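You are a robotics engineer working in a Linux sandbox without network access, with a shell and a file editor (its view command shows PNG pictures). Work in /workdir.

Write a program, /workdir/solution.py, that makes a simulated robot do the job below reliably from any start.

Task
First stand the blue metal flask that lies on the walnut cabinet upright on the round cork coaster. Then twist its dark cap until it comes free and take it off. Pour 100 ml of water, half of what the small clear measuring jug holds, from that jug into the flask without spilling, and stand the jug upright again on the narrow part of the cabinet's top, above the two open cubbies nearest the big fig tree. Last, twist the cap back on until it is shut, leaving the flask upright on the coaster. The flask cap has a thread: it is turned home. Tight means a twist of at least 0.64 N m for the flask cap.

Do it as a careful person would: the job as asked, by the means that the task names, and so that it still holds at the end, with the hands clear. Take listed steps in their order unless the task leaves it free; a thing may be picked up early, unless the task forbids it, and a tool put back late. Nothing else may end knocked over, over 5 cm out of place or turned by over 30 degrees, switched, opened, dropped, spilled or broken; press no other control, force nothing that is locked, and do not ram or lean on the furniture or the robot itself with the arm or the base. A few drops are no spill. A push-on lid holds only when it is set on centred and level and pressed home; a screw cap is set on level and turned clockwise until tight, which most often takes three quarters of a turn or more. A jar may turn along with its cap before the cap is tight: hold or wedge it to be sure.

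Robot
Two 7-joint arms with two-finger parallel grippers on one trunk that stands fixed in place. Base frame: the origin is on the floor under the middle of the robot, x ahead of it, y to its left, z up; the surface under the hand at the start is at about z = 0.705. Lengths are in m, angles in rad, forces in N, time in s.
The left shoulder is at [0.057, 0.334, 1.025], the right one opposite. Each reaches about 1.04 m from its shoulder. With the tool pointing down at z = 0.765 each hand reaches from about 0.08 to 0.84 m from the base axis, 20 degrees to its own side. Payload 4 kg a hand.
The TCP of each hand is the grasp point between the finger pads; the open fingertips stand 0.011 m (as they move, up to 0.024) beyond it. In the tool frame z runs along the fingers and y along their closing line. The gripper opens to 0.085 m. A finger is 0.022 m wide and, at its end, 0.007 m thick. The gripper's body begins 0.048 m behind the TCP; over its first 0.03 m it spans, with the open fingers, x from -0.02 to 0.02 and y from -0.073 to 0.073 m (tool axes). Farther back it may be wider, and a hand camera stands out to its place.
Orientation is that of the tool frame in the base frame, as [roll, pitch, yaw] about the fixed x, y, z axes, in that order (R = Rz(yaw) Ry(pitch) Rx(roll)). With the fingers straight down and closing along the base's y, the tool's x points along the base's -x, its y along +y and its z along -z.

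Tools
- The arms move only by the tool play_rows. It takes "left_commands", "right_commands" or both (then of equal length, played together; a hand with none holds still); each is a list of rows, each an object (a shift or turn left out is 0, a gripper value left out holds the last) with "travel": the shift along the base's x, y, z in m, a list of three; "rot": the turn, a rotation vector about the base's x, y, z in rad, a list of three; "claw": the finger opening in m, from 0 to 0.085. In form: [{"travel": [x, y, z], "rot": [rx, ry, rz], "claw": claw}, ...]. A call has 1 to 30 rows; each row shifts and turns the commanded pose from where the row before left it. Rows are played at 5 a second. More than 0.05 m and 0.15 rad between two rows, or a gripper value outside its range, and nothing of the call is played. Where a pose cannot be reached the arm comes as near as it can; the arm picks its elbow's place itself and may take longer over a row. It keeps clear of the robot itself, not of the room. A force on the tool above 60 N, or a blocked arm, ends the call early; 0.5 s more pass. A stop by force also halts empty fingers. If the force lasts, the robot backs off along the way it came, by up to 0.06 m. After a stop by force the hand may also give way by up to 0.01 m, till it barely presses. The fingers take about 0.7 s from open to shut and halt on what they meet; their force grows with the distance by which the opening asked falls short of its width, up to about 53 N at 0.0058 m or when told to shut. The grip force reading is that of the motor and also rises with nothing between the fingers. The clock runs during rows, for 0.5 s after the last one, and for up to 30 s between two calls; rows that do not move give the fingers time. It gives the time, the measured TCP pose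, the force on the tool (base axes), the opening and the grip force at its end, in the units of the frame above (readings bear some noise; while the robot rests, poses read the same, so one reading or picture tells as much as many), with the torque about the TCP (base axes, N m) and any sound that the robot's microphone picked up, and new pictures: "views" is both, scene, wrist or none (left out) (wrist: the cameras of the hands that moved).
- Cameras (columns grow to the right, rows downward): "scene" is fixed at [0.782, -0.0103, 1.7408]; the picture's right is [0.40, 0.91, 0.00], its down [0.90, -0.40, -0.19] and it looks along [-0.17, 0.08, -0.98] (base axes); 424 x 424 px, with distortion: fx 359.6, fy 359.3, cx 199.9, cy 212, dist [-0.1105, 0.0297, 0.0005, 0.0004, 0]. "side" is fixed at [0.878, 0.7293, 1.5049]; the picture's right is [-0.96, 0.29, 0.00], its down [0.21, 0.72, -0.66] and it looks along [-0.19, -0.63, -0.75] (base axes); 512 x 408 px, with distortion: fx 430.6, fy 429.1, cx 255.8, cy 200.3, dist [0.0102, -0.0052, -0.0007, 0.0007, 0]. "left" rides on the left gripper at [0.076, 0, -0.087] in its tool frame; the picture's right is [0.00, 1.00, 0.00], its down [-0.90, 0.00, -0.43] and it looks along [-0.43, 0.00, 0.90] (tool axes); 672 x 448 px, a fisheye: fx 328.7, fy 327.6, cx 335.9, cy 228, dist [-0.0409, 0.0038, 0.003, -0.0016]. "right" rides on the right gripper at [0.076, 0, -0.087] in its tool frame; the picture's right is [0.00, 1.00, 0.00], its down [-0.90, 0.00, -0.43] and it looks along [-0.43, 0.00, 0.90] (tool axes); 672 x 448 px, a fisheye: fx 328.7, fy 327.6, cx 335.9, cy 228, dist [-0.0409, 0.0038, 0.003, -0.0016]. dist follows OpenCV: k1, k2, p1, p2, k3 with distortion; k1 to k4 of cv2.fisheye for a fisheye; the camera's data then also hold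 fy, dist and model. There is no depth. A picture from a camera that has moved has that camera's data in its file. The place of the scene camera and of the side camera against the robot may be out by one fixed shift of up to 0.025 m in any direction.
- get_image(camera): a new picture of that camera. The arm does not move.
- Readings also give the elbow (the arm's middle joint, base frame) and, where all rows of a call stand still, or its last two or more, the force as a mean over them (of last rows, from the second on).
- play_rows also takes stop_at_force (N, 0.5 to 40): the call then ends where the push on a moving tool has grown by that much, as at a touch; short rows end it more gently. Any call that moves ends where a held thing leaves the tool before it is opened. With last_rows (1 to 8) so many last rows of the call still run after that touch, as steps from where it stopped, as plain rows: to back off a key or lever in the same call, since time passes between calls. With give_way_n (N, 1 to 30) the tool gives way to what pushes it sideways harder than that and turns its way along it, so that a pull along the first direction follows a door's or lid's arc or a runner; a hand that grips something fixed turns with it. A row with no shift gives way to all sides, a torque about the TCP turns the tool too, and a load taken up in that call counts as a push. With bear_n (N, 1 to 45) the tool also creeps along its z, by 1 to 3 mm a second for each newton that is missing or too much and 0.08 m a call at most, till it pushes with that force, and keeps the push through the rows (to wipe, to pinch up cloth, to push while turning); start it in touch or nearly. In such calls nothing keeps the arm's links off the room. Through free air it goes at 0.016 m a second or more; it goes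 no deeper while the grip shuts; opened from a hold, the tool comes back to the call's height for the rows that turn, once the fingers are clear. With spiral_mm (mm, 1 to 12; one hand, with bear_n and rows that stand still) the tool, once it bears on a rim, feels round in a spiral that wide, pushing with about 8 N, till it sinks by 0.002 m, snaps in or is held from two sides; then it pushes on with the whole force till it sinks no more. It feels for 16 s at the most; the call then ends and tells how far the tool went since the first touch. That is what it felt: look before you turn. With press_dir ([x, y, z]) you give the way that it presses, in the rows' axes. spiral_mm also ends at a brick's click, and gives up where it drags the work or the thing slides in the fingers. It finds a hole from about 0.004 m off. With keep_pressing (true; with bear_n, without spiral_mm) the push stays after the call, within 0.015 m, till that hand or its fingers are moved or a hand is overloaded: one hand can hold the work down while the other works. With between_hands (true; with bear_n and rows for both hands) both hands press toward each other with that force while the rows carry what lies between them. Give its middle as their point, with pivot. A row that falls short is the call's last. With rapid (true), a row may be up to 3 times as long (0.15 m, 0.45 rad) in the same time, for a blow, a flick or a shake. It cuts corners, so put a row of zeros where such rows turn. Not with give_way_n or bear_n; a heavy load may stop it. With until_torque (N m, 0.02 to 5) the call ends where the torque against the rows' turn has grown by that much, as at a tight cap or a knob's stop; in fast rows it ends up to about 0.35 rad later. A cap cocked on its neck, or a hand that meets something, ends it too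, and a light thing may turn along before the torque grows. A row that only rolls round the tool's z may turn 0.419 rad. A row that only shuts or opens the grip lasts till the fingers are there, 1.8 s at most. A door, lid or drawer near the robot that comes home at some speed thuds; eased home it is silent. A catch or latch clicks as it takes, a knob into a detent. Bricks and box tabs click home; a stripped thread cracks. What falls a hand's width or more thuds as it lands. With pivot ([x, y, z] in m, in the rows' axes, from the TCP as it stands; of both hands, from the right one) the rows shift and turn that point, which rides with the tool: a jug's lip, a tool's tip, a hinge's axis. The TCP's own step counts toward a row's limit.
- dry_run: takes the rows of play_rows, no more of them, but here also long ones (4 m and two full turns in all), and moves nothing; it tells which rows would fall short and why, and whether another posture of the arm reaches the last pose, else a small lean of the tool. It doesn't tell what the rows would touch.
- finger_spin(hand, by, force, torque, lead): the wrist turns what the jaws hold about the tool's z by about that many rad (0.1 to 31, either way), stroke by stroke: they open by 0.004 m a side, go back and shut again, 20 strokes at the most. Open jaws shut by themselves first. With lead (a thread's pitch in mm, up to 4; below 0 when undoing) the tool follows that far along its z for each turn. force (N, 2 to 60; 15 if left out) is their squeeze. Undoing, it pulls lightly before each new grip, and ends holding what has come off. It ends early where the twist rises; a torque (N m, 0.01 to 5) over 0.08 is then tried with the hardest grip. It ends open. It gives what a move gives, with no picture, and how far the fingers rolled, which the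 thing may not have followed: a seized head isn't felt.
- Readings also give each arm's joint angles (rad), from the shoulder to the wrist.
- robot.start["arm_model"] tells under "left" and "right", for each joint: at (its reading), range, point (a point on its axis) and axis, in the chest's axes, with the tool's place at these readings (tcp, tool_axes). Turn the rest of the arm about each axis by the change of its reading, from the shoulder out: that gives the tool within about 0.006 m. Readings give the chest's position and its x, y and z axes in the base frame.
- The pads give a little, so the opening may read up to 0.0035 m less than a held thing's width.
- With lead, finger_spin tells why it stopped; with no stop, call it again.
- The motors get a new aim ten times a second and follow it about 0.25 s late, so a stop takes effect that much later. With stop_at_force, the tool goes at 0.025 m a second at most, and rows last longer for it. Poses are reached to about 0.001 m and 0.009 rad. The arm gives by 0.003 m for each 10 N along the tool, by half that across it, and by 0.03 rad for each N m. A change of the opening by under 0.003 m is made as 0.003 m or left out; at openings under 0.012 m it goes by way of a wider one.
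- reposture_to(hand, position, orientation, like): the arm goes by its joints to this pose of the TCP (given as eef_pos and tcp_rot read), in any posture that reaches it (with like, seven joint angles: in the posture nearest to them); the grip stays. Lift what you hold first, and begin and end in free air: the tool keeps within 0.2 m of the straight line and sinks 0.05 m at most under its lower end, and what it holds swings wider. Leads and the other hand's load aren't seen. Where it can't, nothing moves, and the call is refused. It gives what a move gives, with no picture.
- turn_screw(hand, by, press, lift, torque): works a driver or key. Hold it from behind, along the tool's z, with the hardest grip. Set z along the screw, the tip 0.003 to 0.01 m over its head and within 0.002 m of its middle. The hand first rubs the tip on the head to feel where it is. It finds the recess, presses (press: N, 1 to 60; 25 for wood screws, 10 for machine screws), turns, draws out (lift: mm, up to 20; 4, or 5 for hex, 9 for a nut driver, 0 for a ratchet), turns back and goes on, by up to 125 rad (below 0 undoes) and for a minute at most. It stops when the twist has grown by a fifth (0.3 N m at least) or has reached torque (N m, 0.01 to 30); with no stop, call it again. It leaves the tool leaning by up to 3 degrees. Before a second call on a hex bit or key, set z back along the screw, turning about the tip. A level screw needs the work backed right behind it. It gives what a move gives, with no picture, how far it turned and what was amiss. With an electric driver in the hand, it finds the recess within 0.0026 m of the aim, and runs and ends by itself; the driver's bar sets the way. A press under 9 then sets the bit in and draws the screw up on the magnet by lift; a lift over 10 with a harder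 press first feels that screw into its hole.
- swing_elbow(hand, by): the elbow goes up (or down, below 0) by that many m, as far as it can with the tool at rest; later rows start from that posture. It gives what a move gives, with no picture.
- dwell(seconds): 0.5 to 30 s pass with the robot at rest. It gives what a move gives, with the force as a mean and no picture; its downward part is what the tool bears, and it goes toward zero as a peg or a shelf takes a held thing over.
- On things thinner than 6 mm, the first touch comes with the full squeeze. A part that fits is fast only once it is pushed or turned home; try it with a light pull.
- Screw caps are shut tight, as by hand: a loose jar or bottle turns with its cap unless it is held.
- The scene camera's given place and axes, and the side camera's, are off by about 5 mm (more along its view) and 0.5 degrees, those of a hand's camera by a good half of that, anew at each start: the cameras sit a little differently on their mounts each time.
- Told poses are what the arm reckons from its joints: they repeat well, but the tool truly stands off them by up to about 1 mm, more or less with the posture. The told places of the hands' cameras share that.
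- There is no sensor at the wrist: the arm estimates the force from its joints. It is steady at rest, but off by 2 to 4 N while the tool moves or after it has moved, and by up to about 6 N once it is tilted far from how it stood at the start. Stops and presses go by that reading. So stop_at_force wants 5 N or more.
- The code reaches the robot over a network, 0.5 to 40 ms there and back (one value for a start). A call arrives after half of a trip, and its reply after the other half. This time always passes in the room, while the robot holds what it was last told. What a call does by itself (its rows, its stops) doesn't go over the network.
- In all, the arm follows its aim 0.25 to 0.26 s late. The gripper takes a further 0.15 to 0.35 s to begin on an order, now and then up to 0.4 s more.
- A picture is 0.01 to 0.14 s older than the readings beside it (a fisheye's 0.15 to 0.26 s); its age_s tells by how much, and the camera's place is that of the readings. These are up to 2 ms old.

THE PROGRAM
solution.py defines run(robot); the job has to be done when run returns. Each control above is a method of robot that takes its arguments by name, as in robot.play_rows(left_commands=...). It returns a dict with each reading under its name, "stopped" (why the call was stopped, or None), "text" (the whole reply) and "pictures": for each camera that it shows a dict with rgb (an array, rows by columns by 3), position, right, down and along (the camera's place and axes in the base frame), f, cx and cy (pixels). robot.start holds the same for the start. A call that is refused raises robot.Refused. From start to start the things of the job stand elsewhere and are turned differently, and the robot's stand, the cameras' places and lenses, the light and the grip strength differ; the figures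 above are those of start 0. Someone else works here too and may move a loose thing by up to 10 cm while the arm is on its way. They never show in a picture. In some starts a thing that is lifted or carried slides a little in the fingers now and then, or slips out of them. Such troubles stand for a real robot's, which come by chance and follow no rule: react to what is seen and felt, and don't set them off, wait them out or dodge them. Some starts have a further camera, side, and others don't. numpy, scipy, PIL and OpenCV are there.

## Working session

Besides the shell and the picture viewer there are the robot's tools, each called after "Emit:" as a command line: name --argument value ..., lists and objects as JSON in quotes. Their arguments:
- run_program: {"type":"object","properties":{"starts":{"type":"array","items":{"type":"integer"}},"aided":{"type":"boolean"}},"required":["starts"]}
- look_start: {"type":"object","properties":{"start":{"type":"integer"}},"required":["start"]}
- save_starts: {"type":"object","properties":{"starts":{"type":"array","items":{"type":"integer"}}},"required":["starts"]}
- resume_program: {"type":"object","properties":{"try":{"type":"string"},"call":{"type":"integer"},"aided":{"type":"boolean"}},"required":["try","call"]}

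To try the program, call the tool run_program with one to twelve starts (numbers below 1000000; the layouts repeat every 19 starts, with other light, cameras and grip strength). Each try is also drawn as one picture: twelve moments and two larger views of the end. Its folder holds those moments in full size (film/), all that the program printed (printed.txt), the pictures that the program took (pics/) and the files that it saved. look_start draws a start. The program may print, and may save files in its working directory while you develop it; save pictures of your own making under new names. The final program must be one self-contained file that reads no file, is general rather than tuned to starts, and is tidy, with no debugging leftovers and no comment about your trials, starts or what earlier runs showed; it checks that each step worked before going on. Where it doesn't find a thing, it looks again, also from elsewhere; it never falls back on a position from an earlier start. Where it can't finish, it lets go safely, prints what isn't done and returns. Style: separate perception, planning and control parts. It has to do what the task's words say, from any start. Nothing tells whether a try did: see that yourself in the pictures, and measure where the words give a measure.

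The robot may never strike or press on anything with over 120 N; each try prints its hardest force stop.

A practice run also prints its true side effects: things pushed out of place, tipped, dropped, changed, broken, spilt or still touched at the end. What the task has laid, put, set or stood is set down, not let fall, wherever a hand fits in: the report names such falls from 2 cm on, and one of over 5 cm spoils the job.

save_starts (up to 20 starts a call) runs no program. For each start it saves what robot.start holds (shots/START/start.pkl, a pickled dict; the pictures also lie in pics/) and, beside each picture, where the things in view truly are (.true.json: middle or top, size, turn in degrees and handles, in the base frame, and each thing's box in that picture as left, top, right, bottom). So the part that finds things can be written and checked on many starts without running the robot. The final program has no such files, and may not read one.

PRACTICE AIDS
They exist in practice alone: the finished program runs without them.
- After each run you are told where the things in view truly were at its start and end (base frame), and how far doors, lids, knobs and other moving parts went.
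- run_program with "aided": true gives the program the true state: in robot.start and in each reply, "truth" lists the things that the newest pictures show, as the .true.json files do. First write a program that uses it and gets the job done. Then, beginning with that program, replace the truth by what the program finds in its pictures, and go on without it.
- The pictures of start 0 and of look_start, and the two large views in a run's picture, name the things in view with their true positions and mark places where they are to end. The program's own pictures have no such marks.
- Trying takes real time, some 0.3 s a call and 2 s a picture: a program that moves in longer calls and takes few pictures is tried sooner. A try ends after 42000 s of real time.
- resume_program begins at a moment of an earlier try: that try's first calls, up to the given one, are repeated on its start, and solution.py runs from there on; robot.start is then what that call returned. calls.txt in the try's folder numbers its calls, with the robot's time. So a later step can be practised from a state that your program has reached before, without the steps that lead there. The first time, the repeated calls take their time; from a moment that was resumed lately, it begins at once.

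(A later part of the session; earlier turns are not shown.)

```bash
cd /workdir; grep -nE "^(Trouble|FAKE|Not done|STEP)" runs/023_start42/log.txt | cut -c1-200; echo; sed -n '/FAKE slip jug/,+22p' runs/023_start78/log.txt | sed -e 's/ q\[[^]]*\]//' -e 's/ M\[[^]]*\]//' | cut -c1-260; grep -B12 "FAKE slip jug" runs/023_start78/log.txt | sed -e 's/ q\[[^]]*\]//' -e 's/ M\[[^]]*\]//' | cut -c1-260
```

```text
15:STEP measure_fill worker None t17
19:STEP share_out worker None t17
27:FAKE slip jug at 0.044
29:Trouble: the jug slipped out of the right hand.
46:STEP share_out worker right t71
62:STEP stand_flask worker right t111
63:FAKE shove coaster [-0.048 -0.022  0.   ]
65:FAKE shove flask [ 0.009 -0.04   0.   ]
91:STEP open_flask worker right t172
156:Trouble: the cap slipped out of the left hand.
179:FAKE slip cap at 0.032
183:Trouble: the cap slipped out of the left hand.
214:STEP share_out worker right t408
218:STEP pour worker right t408
226:FAKE slip jug at 0.019
228:Trouble: the jug slipped out of the right hand.
247:STEP share_out worker right t456
251:STEP pour worker right t456
281:STEP shut_flask worker right t534
296:FAKE slip cap at 0.041
300:Trouble: the cap slipped out of the left hand.
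323:STEP share_out worker right t592
327:STEP shut_flask worker right t592
340:Trouble: the cap slipped out of the left hand.
362:STEP share_out worker right t649
366:STEP shut_flask worker right t649
382:Trouble: the left arm was stopped (left hand): the held thing left the tool; the commanded pose is now the measured one.
407:STEP share_out worker right t715
411:STEP shut_flask worker right t715
419:Trouble: the left hand finds no way to the cap.
423:Not done: shut the flask again.

FAKE slip jug at 0.044
  #17 t45.5 play r n1 [0.9228, -0.0001, 0.8359] o0.0296 F[0.8, 0.6, -0.3] | lag[0, 0, 0] HELD jug d[-34, -6, 16] dt5 dy1 | jug[0.966, -0.064, 0.784] y119 t6
Trouble: the jug slipped out of the right hand.
  #18 t46.8 play r n1 [0.9226, -0.0, 0.8359] o0.0328 F[0.5, 0.9, -0.3] | lag[-1, 0, 0] jug[0.966, -0.065, 0.784] y119 t6
  #19 t49.3 play r n10 [0.8391, -0.0423, 0.8699] o0.0328 F[1.5, -0.5, -2.8] | lag[0, 0, 0] jug[0.9, -0.066, 0.797] y150 t25
  #20 t52.2 play l n10 [0.6783, 0.2587, 0.9798] o0.0853 F[-1.1, -2.1, 0.2] | lag[-1, 0, 1] jug[0.9, -0.066, 0.797] y151 t25
  #21 t55.3 play r n9 [0.6745, -0.2743, 0.9776] o0.0312 F[-0.1, 0.8, -3.7] | lag[1, 0, -1] jug[0.713, -0.257, 0.891] y-161 t47
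  look16 locate flask left ok 0.64 n136 d0.48 at [0.966, 0.14, 0.738] moved [1, 0, 0] a0 ERR [2, -2, 0] a1 (132.3s)
  look17 locate jug left NONE 0.34 n195 (1.6s)
  look18 locate jug right NONE 0.29 n193 (73.6s)
  look19 locate jug scene NONE 0.33 n148 (40.3s)
  #26 t63.8 play r n9 [0.7366, -0.1332, 1.0072] o0.0333 F[1.3, 0.7, 1.0] | lag[0, 1, 0] jug[0.681, 0.645, 0.048] y67 t86
  look20 locate jug right NONE 0.28 n161 (35.1s)
  look21 locate jug scene NONE 0.33 n148 (20.0s)
  #30 t70.0 play l n7 [0.7845, 0.0472, 1.008] o0.0853 F[0.6, -0.5, -0.3] | lag[0, 0, 1]
  look22 locate jug left NONE 0.40 n43 (19.7s)
  look23 locate jug scene NONE 0.33 n148 (13.4s)
  #34 t77.2 play l n7 [0.7281, 0.2563, 1.0071] o0.0853 F[-1.0, -1.5, 0.9] | lag[0, 0, 0]
  look24 locate jug left NONE 0.28 n195 (18.5s)
  look25 locate jug scene NONE 0.34 n148 (12.4s)
  #38 t83.4 play r n7 [0.8015, 0.091, 1.0072] o0.0333 F[1.0, 0.3, -1.1] | lag[0, 1, 0]
  look26 locate jug right NONE 0.35 n96 (10.0s)
  look27 locate jug scene NONE 0.33 n148 (10.5s)
STEP measure_fill worker None t16
  look12 locate flask scene ok 0.74 n106 d1.03 at [0.963, 0.141, 0.738] moved [-1, 1, 0] a0 ERR [-1, -1, 0] a0 (0.5s)
  look13 locate jug scene ok 0.68 n148 d1.05 at [0.983, -0.084, 0.705] moved [1, -1, 0] a1 ERR [2, 2, 0] a1 (0.4s)
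  look14 locate coaster scene ok 0.69 n60 d1.05 at [0.776, -0.007, 0.711] moved [1, 2, 0] a0 ERR [1, 0, 0] a0 (0.2s)
STEP share_out worker None t16
  #9 t30.6 play r n5 [0.8523, -0.1176, 1.0733] o0.0853 F[0.4, -0.7, -0.7] | lag[0, 0, 0]
  #10 t35.8 repo r n0 [0.8504, -0.0422, 0.826] o0.0853 F[2.2, 0.8, 0.5] |
  #11 t37.3 play r n1 [0.8502, -0.0419, 0.8258] o0.0320 F[2.0, 0.9, 0.5] | lag[0, 0, 0]
  look15 locate jug right ok 0.56 n166 d0.29 at [0.981, -0.082, 0.705] moved [-1, 2, 0] a1 ERR [-1, 4, 0] a1 (2.0s)
  #14 t41.5 play r n12 [0.9312, 0.0011, 0.7919] o0.0320 F[-1.5, 1.1, -0.3] | lag[-1, 1, 0] jug[0.977, -0.073, 0.777] y116 t0
  #15 t42.8 play r n1 [0.932, -0.0003, 0.7919] o0.0096 F[1.1, -0.1, 0.2] | lag[0, 0, 0] jug[0.977, -0.072, 0.778] y116 t0
  #16 t44.4 play r n4 [0.9225, -0.0008, 0.8351] o0.0096 F[1.7, -0.4, -3.4] | lag[-1, 0, -1] HELD jug d[0, 3, 1] dt0 dy-1 | jug[0.967, -0.072, 0.82] y116 t1
FAKE slip jug at 0.044
```

View /workdir/runs/023_start78/film.png

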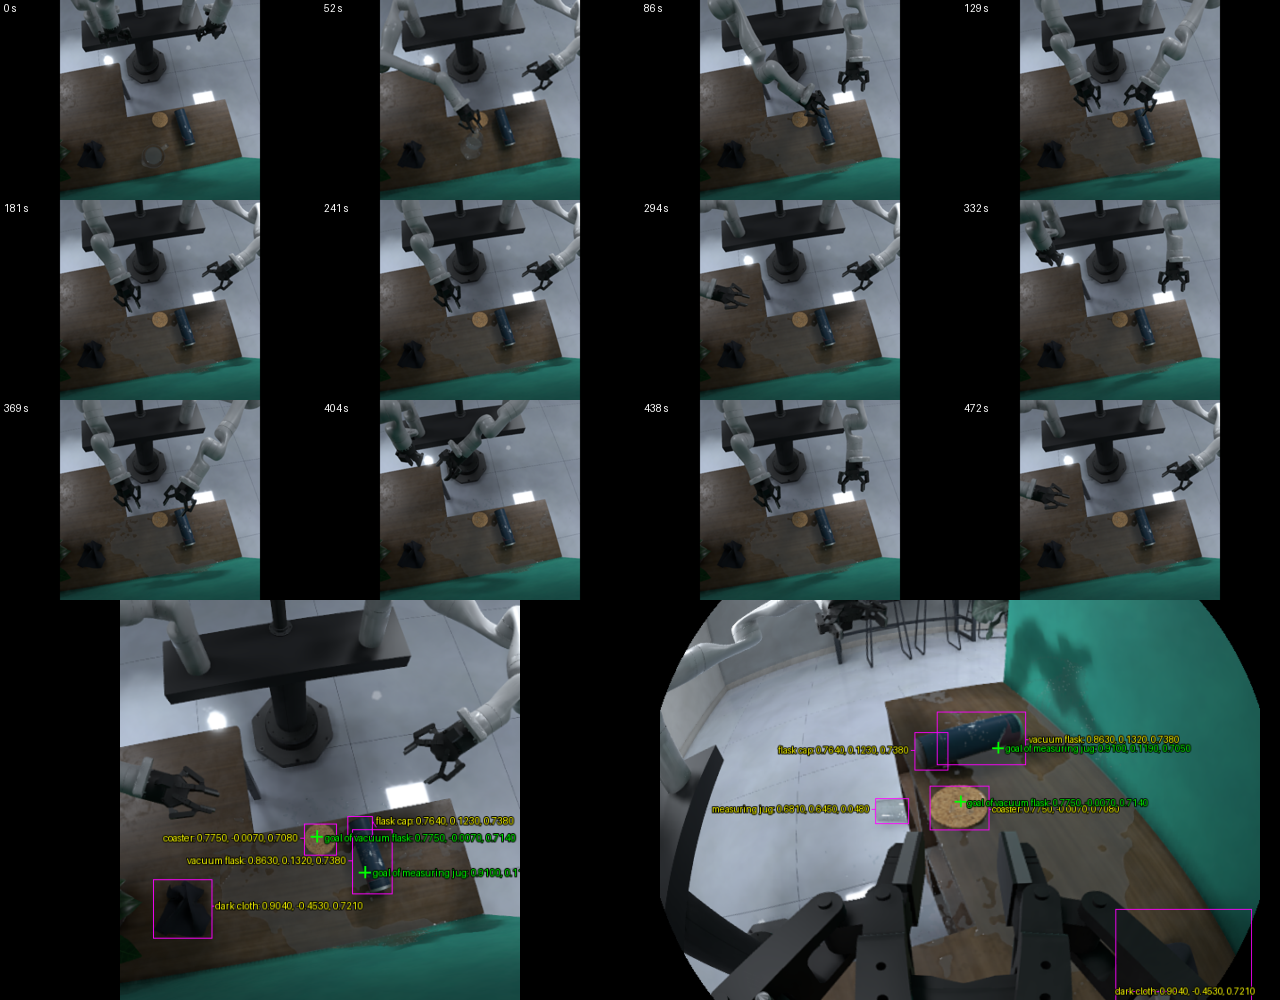

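```bash
cd /workdir && ls && wc -l src/*.py && cat build.sh
```

```text
__pycache__
build.sh
crop.py
dev
lst.py
mont.py
pics
runs
shots
solution.py
src
src_bak10
src_bak6
src_bak7
src_bak8
src_bak9
start0
tile.py
v
    13 src/00_head.py
   240 src/10_geometry.py
   166 src/20_views.py
   189 src/22_shapes.py
   253 src/25_eyes.py
   286 src/30_plan.py
   303 src/35_moves.py
   176 src/40_control.py
   209 src/45_crew.py
   451 src/50_job.py
  2286 total
#!/bin/bash
# build.sh [dev files..] : solution.py = src parts (+ dev parts)
cd /workdir; python3 - "$@" <<'P'
import sys,glob
parts=sorted(glob.glob('src/[0-9]*.py'))+sys.argv[1:]
open('solution.py','w').write('\n\n\n'.join(open(p).read().strip('\n') for p in parts).replace('Rotation\n\n\n#','Rotation\n\n#')+'\n')
P
python3 -m py_compile solution.py && wc -l solution.py
```

```bash
cd /workdir && cat src/50_job.py
```

```text
# ----------------------------------------------------------------------------------------------
# The job
# ----------------------------------------------------------------------------------------------

POUR_ML, LEEWAY_ML, GAUGE_ML = 100.0, 12.0, 8.0
LEAD, THREAD = 0.004 / (2 * np.pi), rad(450)
TIGHT_NM = 1.1


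class Job(Crew):
    """The steps of the job. The worker holds the flask and pours; the twister sees to the cap."""

    STEPS, TROUBLES = 30, 8

    def __init__(self, robot):
        super().__init__(robot)
        self.worker = self.twister = None
        self.shared = self.shut = False
        self.filled, self.poured, self.pourings = None, 0.0, 0
        self.unscrewed = 0.0

    def run(self):
        troubles, upset = 0, False
        for _ in range(self.STEPS):
            try:
                step = self.survey if self.world is None else self.recover if upset else self.next_step()
                if step is None:
                    break
                step()
                upset = False
            except Trouble as trouble:
                print(f"Trouble: {trouble}.")
                troubles, upset = troubles + 1, True
                if troubles == self.TROUBLES:
                    break

    def next_step(self):
        """What is to be done next, as things stand now."""
        self.glance()
        if self.filled is None:
            return self.measure_fill
        if not self.shared:
            return self.share_out
        if not self.on_coaster():
            return self.stand_flask
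        if not self.has_water():
            return self.open_flask if self.world.capped else self.pour
        if not self.jug_is_away():
            return self.move_jug_away
        return None if self.shut else self.shut_flask

    def on_coaster(self):
        flask = self.world.flask
        return flask is not None and not lies(flask) and span(flask[:3, 3], self.world.seat) < 0.013

    def has_water(self):
        return self.poured > POUR_ML - LEEWAY_ML or self.pourings > 2

    def jug_is_away(self):
        return self.world.jug is not None and self.world.cabinet.margin(self.world.jug[:3, 3], True) > JUG_RIM_R

    def undone(self):
        seen = self.world is not None and self.world.coaster is not None
        done = {"stand the flask on the coaster": seen and self.on_coaster(),
                "take off its cap": seen and (self.pourings or not self.world.capped),
                "pour 100 ml into it": abs(self.poured - POUR_ML) < LEEWAY_ML,
                "stand the jug on the narrow top": self.pourings and self.jug_is_away(),
                "shut the flask again": self.shut}
        return [part for part, is_done in done.items() if not is_done]

    def clear_hands(self):
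        """Sets down what the hands hold and takes them away from the things."""
        arms = sorted(self.arms.values(), key=lambda arm: arm is self.worker)
        with contextlib.suppress(Trouble):
            self.unload(arms[0])
        for arm in arms[::-1]:
            self.unload(arm)
        for arm in arms:
            self.stand_by(arm)

    def recover(self):
        self.clear_hands()
        for thing in ("flask", "jug"):
            self.find(thing, *self.arms.values())
        self.sees("scene", "coaster")
        if self.world.cap is None and not lies(self.world.flask) and self.unscrewed > THREAD / 2:
            self.world.capped = self.eyes.capped(self.world, HANDS)
        for thing in ("jug", "flask"):
            self.look_closely(thing)
        self.shared = False
        if not self.world.capped:
            self.bring_cap_back()

    def wind_down(self):
        for _ in range(2):
            with contextlib.suppress(Trouble):
                if self.world is not None and self.world.coaster is not None:
                    self.clear_hands()
                break
        if self.undone():
            print(f"Not done: {'; '.join(self.undone())}.")

    # Survey, and who does what

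    def survey(self):
        cabinet = self.eyes.cabinet()
        if cabinet is None:
            for arm in self.arms.values():
                arm.move([shifted(arm.aim, (-0.05, 0.0, 0.04))], FREE)
            raise Trouble("the cabinet is not to be seen")
        self.world = World(cabinet)
        try:
            for thing in [thing for thing in ("coaster", "flask", "jug") if not self.sees("scene", thing)]:
                self.search(thing)
            for thing in ("jug", "flask"):
                self.look_closely(thing)
            self.eyes.refine(self.world)
        except Trouble:
            self.world = None
            raise

    def twist_plans(self, world, worker, elsewhere=True):
        """Ways for one hand to hold the flask, on the coaster if possible, each with the other hand's strokes."""
        holding, chain = Planner(worker.chain, world), self.partner(worker).chain
        stations = [None]
        if elsewhere:
            spots = holding.free_spots("flask", 0.07)
            awkward = np.maximum(*(np.abs(span(spots, c.shoulder) - 0.7) for c in (worker.chain, chain)))
            stations += list(spots[np.argsort(awkward)[:8]])
        for station in stations:
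            plans = []
            for hold in best_routes(worker.chain, holding.holds(station), near=worker.q, enough=5):
                bodies = arm_bodies(worker.chain, hold.postures[-1], hold.grip.width)
                twists = Planner(chain, world.but(flask=hold.goal), bodies).twists(CAP_GRIPS)
                twist = best(best_routes(chain, twists, enough=4))
                if twist:
                    hold.score += twist.score
                    plans.append(hold)
            if plans:
                return ranked(plans)
        return []

    def share_out(self):
        """Picks the worker, and moves the jug first if it is in the way or out of the worker's reach."""
        stood = self.world.but(flask=standing(self.world.seat), capped=True, cap=None)
        middle = (self.world.seat + self.world.jug[:3, 3]) / 2
        arms = sorted(self.nearest(middle), key=lambda arm: arm is not self.worker)
        for elsewhere, worker in itertools.product((False, True), arms):
            self.worker, self.twister, self.shared = worker, self.partner(worker), True
            pourer = Planner(worker.chain, stood.but(capped=False))
            if self.twist_plans(stood, worker, elsewhere):
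                if self.has_water() or best(pourer.pours(), 1) or best(pourer.stagings(pourer), 1):
                    return
            for arm in [] if self.has_water() else arms:
                for move in itertools.islice(Planner(arm.chain, self.world).stagings(pourer), 3):
                    if self.twist_plans(stood.but(jug=move.goal), worker, elsewhere):
                        return self.stage_jug(arm, pourer)
        self.shared = False
        raise Trouble("the things are out of reach")

    def stage_jug(self, arm, pourer):
        """Stands the jug where the worker can take it by the handle and pour."""
        route = self.take(arm, "jug", lambda: ranked(self.planner(arm).stagings(pourer), 3))
        self.carry(arm, [route.goal], "a better place for the jug")
        self.find("jug", arm)

    # The flask

    def stand_flask(self):
        plans = {arm: best(Planner(arm.chain, self.world).flask_moves()) for arm in self.arms.values()}
        able = [arm for arm in plans if plans[arm]]
        if not able:
            raise Trouble("the flask is out of reach")
        arm = max(able, key=lambda arm: plans[arm].score + 0.5 * (arm is self.twister))
        self.stand_by(self.partner(arm))
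        self.take(arm, "flask", lambda: ranked(self.planner(arm).flask_moves()))
        if lies(arm.held):
            route = self.onward(arm, self.planner(arm).stand_ups(arm.grip, arm.held), "the coaster")
            arm.move([key for leg in route.legs[:2] for key in leg.keys[1:]], LOADED)
            self.track(arm)
        self.onto_coaster(arm)

    def onto_coaster(self, arm):
        self.glance()
        self.sees(self.partner(arm).hand, "coaster")
        self.carry(arm, [self.world.seat], "the coaster")
        self.find("flask", arm)
        self.sees(arm.hand, "coaster")

    def hold_flask(self):
        """The worker grips the flask, and takes it to where the twister can work if that is not the coaster."""
        worker = self.worker
        self.stand_by(self.twister)
        route = self.take(worker, "flask", lambda: self.twist_plans(self.world, worker))
        if len(route.legs) > 1:
            self.carry(worker, [route.goal], "a place that both hands reach", leave=False)
        self.world.flask = settled("flask", worker.held, self.world)

    def leave_flask(self):
        """The twister makes way, and the worker lets go of the flask on the coaster."""
        self.stand_by(self.twister)
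        if span(self.world.flask[:3, 3], self.world.seat) > COASTER_R:
            self.world.flask = None
            self.onto_coaster(self.worker)
        else:
            self.worker.let_go()
            self.find("flask", self.worker)

    # The cap

    def twist_routes(self, grips):
        """The worker never stands quite as it was planned, and may use up some of the margin."""
        planner = self.planner(self.twister)
        planner.bodies = planner.bodies - [0, 0, 0, 0.008]
        return best_routes(self.twister.chain, planner.twists(grips), near=self.twister.q)

    def reach_cap_on_flask(self):
        """Brings the twister's fingers about the cap; gives the flask's foot and the yaws of the strokes."""
        twister = self.twister
        route = self.travel_to(twister, self.twist_routes(CAP_GRIPS), "the cap")
        twister.claw(FULL_OPEN)
        self.sees(twister.hand, "flask")
        foot = self.world.flask[:3, 3]
        twister.enter(route.grip, cap_seat(standing(foot + self.cap_rise(), route.yaws[0])) @ route.grip.tool)
        return foot, route.yaws

    def cap_rise(self):
        return LEAD * np.clip(self.unscrewed, 0, THREAD) * UP

    def grip_cap(self):
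        if not self.twister.close():
            raise Trouble("the cap is not on the flask")

    def cap_is_loose(self):
        """Pulls the cap a little, and sees whether the flask in the other hand comes along."""
        twister, rest, apart = self.twister, self.twister.aim, self.twister.pose[2, 3] - self.worker.pose[2, 3]
        twister.go([shifted(rest, 0.008 * UP)], CREEP)
        if twister.pose[2, 3] - self.worker.pose[2, 3] - apart > 0.0058:
            return True
        twister.go([rest], CREEP)
        return False

    def unscrew(self, foot, yaws):
        """Turns the cap, stroke by stroke, until it comes free, and stands it on the top."""
        twister, (low, high) = self.twister, yaws
        for _ in range(int(3 * THREAD / (high - low))):
            self.grip_cap()
            twister.swing(foot + self.cap_rise(), (low, high), LEAD * (high - low), 0.13)
            self.unscrewed += high - low
            if self.unscrewed > 0.6 * THREAD and self.cap_is_loose():
                break
            twister.release()
            twister.swing(foot + self.cap_rise(), (high, low), 0.0, 0.14)
        else:
            raise Trouble("the cap does not come off")
        self.world.capped, self.unscrewed, twister.taken_from = False, THREAD, None
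        self.take_cap_away(foot, (high, low))

    def cap_over(self, foot, height, yaw):
        """The twister's pose that holds the cap this high over its seat."""
        return cap_seat(standing(foot + height * UP, yaw)) @ self.twister.grip.tool

    def take_cap_away(self, foot, yaws):
        """Lifts the cap, makes sure that it hangs clear of the neck, and stands it on the top."""
        twister = self.twister
        twister.move([self.cap_over(foot, 0.05, yaws[0])], NEAR)
        twister.swing(foot + 0.05 * UP, yaws, 0.0, 0.14)
        self.track(twister)
        twister.move([self.cap_over(foot, 0.05, yaws[1])], NEAR)
        twister.move([shifted(twister.aim, -0.10 * level(yaws[1]))], LOADED)
        routes = best_routes(twister.chain, self.planner(twister).cap_puts(twister.grip), near=twister.q)
        self.set_down(twister, self.travel_to(twister, routes, "a place for the cap").goal)
        twister.let_go()
        self.find("cap", twister)

    def bring_cap_back(self):
        """Moves a cap that has strayed to a spot that is handy for the twister, if a hand can get at it."""
        with contextlib.suppress(Trouble):
            self.find("cap", *self.arms.values())
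        spots = self.planner(self.twister).cap_spots()
        if self.world.cap is None or span(self.world.cap[:3, 3], spots[0]) < 0.1:
            return
        for arm in (self.twister, self.worker):
            if best(self.planner(arm).cap_moves(spots), 1):
                self.take(arm, "cap", lambda: ranked(self.planner(arm).cap_moves(spots), 4))
                self.carry(arm, spots, "a place for the cap")
                return self.find("cap", arm)

    def open_flask(self):
        self.hold_flask()
        self.unscrew(*self.reach_cap_on_flask())
        self.leave_flask()

    def fetch_cap(self):
        """Takes the cap from the top to beside the flask's neck; gives the yaws of the strokes."""
        twister = self.twister
        grips = [route.grip for route in self.twist_routes(CAP_GRIPS)]
        grips = sorted(set(grips), key=grips.index)
        self.take(twister, "cap",
                  lambda: best_routes(twister.chain, self.planner(twister).cap_takes(grips), near=twister.q))
        twister.move([shifted(twister.aim, 0.1 * UP)], LEVEL)
        routes = [route.reversed() for route in self.twist_routes([twister.grip])]
        return self.travel_to(twister, routes, "the flask").yaws

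    def set_cap_on(self, foot, yaws):
        """Lowers the cap over the neck, feeling for it if it meets the rim; tells whether it sits on the thread."""
        twister, (low, high) = self.twister, yaws

        def sits():
            return twister.held[2, 3] < cap_seat(standing(foot + self.cap_rise()))[2, 3] + 0.007
        self.track(twister)
        twister.move([self.cap_over(foot, 0.05, low)], LEVEL)
        twister.swing(foot + 0.05 * UP, (low, high), 0.0, 0.14)
        self.track(twister)
        if differs(twister.grip.tool, twister.grip.unslid.tool, 0.005, 0.1):
            return False
        twister.move([self.cap_over(foot, 0.03, high)], NEAR)
        twister.lower(self.cap_over(foot, LEAD * THREAD - 0.003, high), 8)
        if not sits():
            twister.feel_for_hole()
        return sits()

    def screw(self, foot, yaws):
        """Turns the cap, which the twister holds at the end of a stroke, until two strokes in a row stop."""
        twister, (low, high), stops = self.twister, yaws, 0
        while stops < 2:
            if self.unscrewed < -2 * THREAD:
                raise Trouble("the cap does not get tight")
            limit = TIGHT_NM if self.unscrewed > -0.3 * THREAD else 0.75 * TIGHT_NM
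            start = foot + self.cap_rise() - 0.001 * UP
            drop = LEAD * np.clip(self.unscrewed, 0, high - low)
            stopped = twister.swing(start, (high, low), -drop, 0.08, until_torque=limit)
            yaw = high - wrap(high - bearing(twister.held[:3, 0]))
            self.unscrewed -= high - yaw
            stops = (stops + 1 if high - yaw < rad(25) else 1) if stopped else 0
            twister.release()
            twister.swing(foot + self.cap_rise(), (yaw, high if stops < 2 else low), 0.0, 0.14)
            if stops < 2:
                self.grip_cap()

    def shut_flask(self):
        twister = self.twister
        if not self.world.capped:
            self.find("cap")
        self.hold_flask()
        if self.world.capped:
            foot, yaws = self.reach_cap_on_flask()
            twister.swing(foot + self.cap_rise(), yaws, 0.0, 0.14)
            self.grip_cap()
        for attempt in itertools.count():
            if self.world.capped:
                self.screw(foot, yaws)
                if self.unscrewed < 0.5 * THREAD:
                    break
                print("The cap got stiff too soon and is taken off again.")
                self.unscrew(foot, yaws)
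            if attempt == 4:
                raise Trouble("the cap does not go on")
            yaws = self.fetch_cap()
            self.sees(twister.hand, "flask")
            foot = self.world.flask[:3, 3]
            self.world.capped = self.set_cap_on(foot, yaws)
            if not self.world.capped:
                self.take_cap_away(foot, yaws[::-1])
        self.shut = True
        twister.let_go()
        self.leave_flask()

    # The water

    def measure_fill(self):
        """The jug is said to hold twice the amount to pour; a clearly different reading overrules that."""
        self.filled = 2 * POUR_ML
        seen = self.gauge()
        if seen and abs(seen - self.filled) > GAUGE_ML:
            self.filled = seen

    def pour(self):
        worker, twister = self.worker, self.twister
        if not best(self.planner(worker).pours(), 1):
            return self.stage_jug(worker, self.planner(worker))
        self.take(worker, "jug", lambda: ranked(self.planner(worker).pours(), 24))
        worker.move([shifted(worker.aim, 0.03 * UP - 0.005 * self.world.cabinet.back)], NEAR)
        self.track(worker)
        route = self.onward(worker, self.planner(worker).tilts(worker.grip, worker.held), "pour")
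        swept = arm_bodies(worker.chain, route.postures[::3], FULL_OPEN, worker.grip)
        target = apply(self.world.flask, MOUTH_H * UP) - 0.03 * level(route.azimuth)
        self.look_at(twister, target, (0.28, 0.34, 0.42, 0.52), (50, 40, 60, 30), rad(35), swept)
        self.watch_flask()
        worker.move(route.legs[0].keys[1:], LEVEL)
        self.tip(route.azimuth)
        self.put_jug_away(worker)

    def watch_flask(self):
        before = self.world.flask
        if not self.sees(self.twister.hand, "flask"):
            self.sees("scene", "flask")
        if differs(before, self.world.flask, 0.012, 0.5):
            raise Trouble("the flask is no longer where it was")

    def tip(self, azimuth):
        """Tips the jug till it keeps no more than it is to keep, waits for the stream to end, and rights it."""
        worker = self.worker

        def keys(*tilts):
            return [pouring_pose(self.world.flask, azimuth, tilt) @ worker.grip.tool for tilt in tilts]
        to_keep = self.filled - POUR_ML
        steepest, brim = tilt_keeping(to_keep), tilt_keeping(self.filled - self.poured) - rad(4)
        self.track(worker)
        worker.move(keys(0, rad(20), rad(40), POUR_READY), LEVEL)
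        try:
            self.watch_flask()
            self.track(worker)
            worker.move(keys(POUR_READY), NEAR)
            self.pourings += 1
            rows = paced([worker.aim, *keys(brim)], LEVEL) + paced(keys(brim, steepest), POURING)
            if worker.play(rows):
                raise Trouble("the jug met something while it poured")
            worker.move(keys(steepest), POURING)
            worker.wait(2.5)
            self.poured, self.eyes.water = POUR_ML, height_of(to_keep)
        finally:
            if worker.grip:
                worker.go(keys(POUR_READY, rad(40), rad(20), 0), LEVEL)

    def put_jug_away(self, arm):
        def leaves_room(route):
            world, chain = self.world.but(jug=route.goal), self.twister.chain
            cap_is_free = world.cap is None or best_routes(chain, Planner(chain, world).cap_takes(CAP_GRIPS), enough=1)
            return cap_is_free and self.twist_plans(world.but(capped=True, cap=None), self.worker, False)
        self.track(arm)
        self.carry(arm, self.planner(arm).jug_spots(), "the narrow top", enough=20, suits=leaves_room)
        self.find("jug", arm)
        left = self.gauge()
        if left:
            self.poured = self.filled - left

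    def move_jug_away(self):
        for arm in self.nearest(self.world.jug[:3, 3]):
            if best(self.planner(arm).jug_moves(), 1):
                self.take(arm, "jug", lambda: ranked(self.planner(arm).jug_moves(), 4))
                return self.put_jug_away(arm)
        raise Trouble("the jug is out of reach")


def run(robot):
    job = Job(robot)
    try:
        job.run()
    finally:
        job.wind_down()
```

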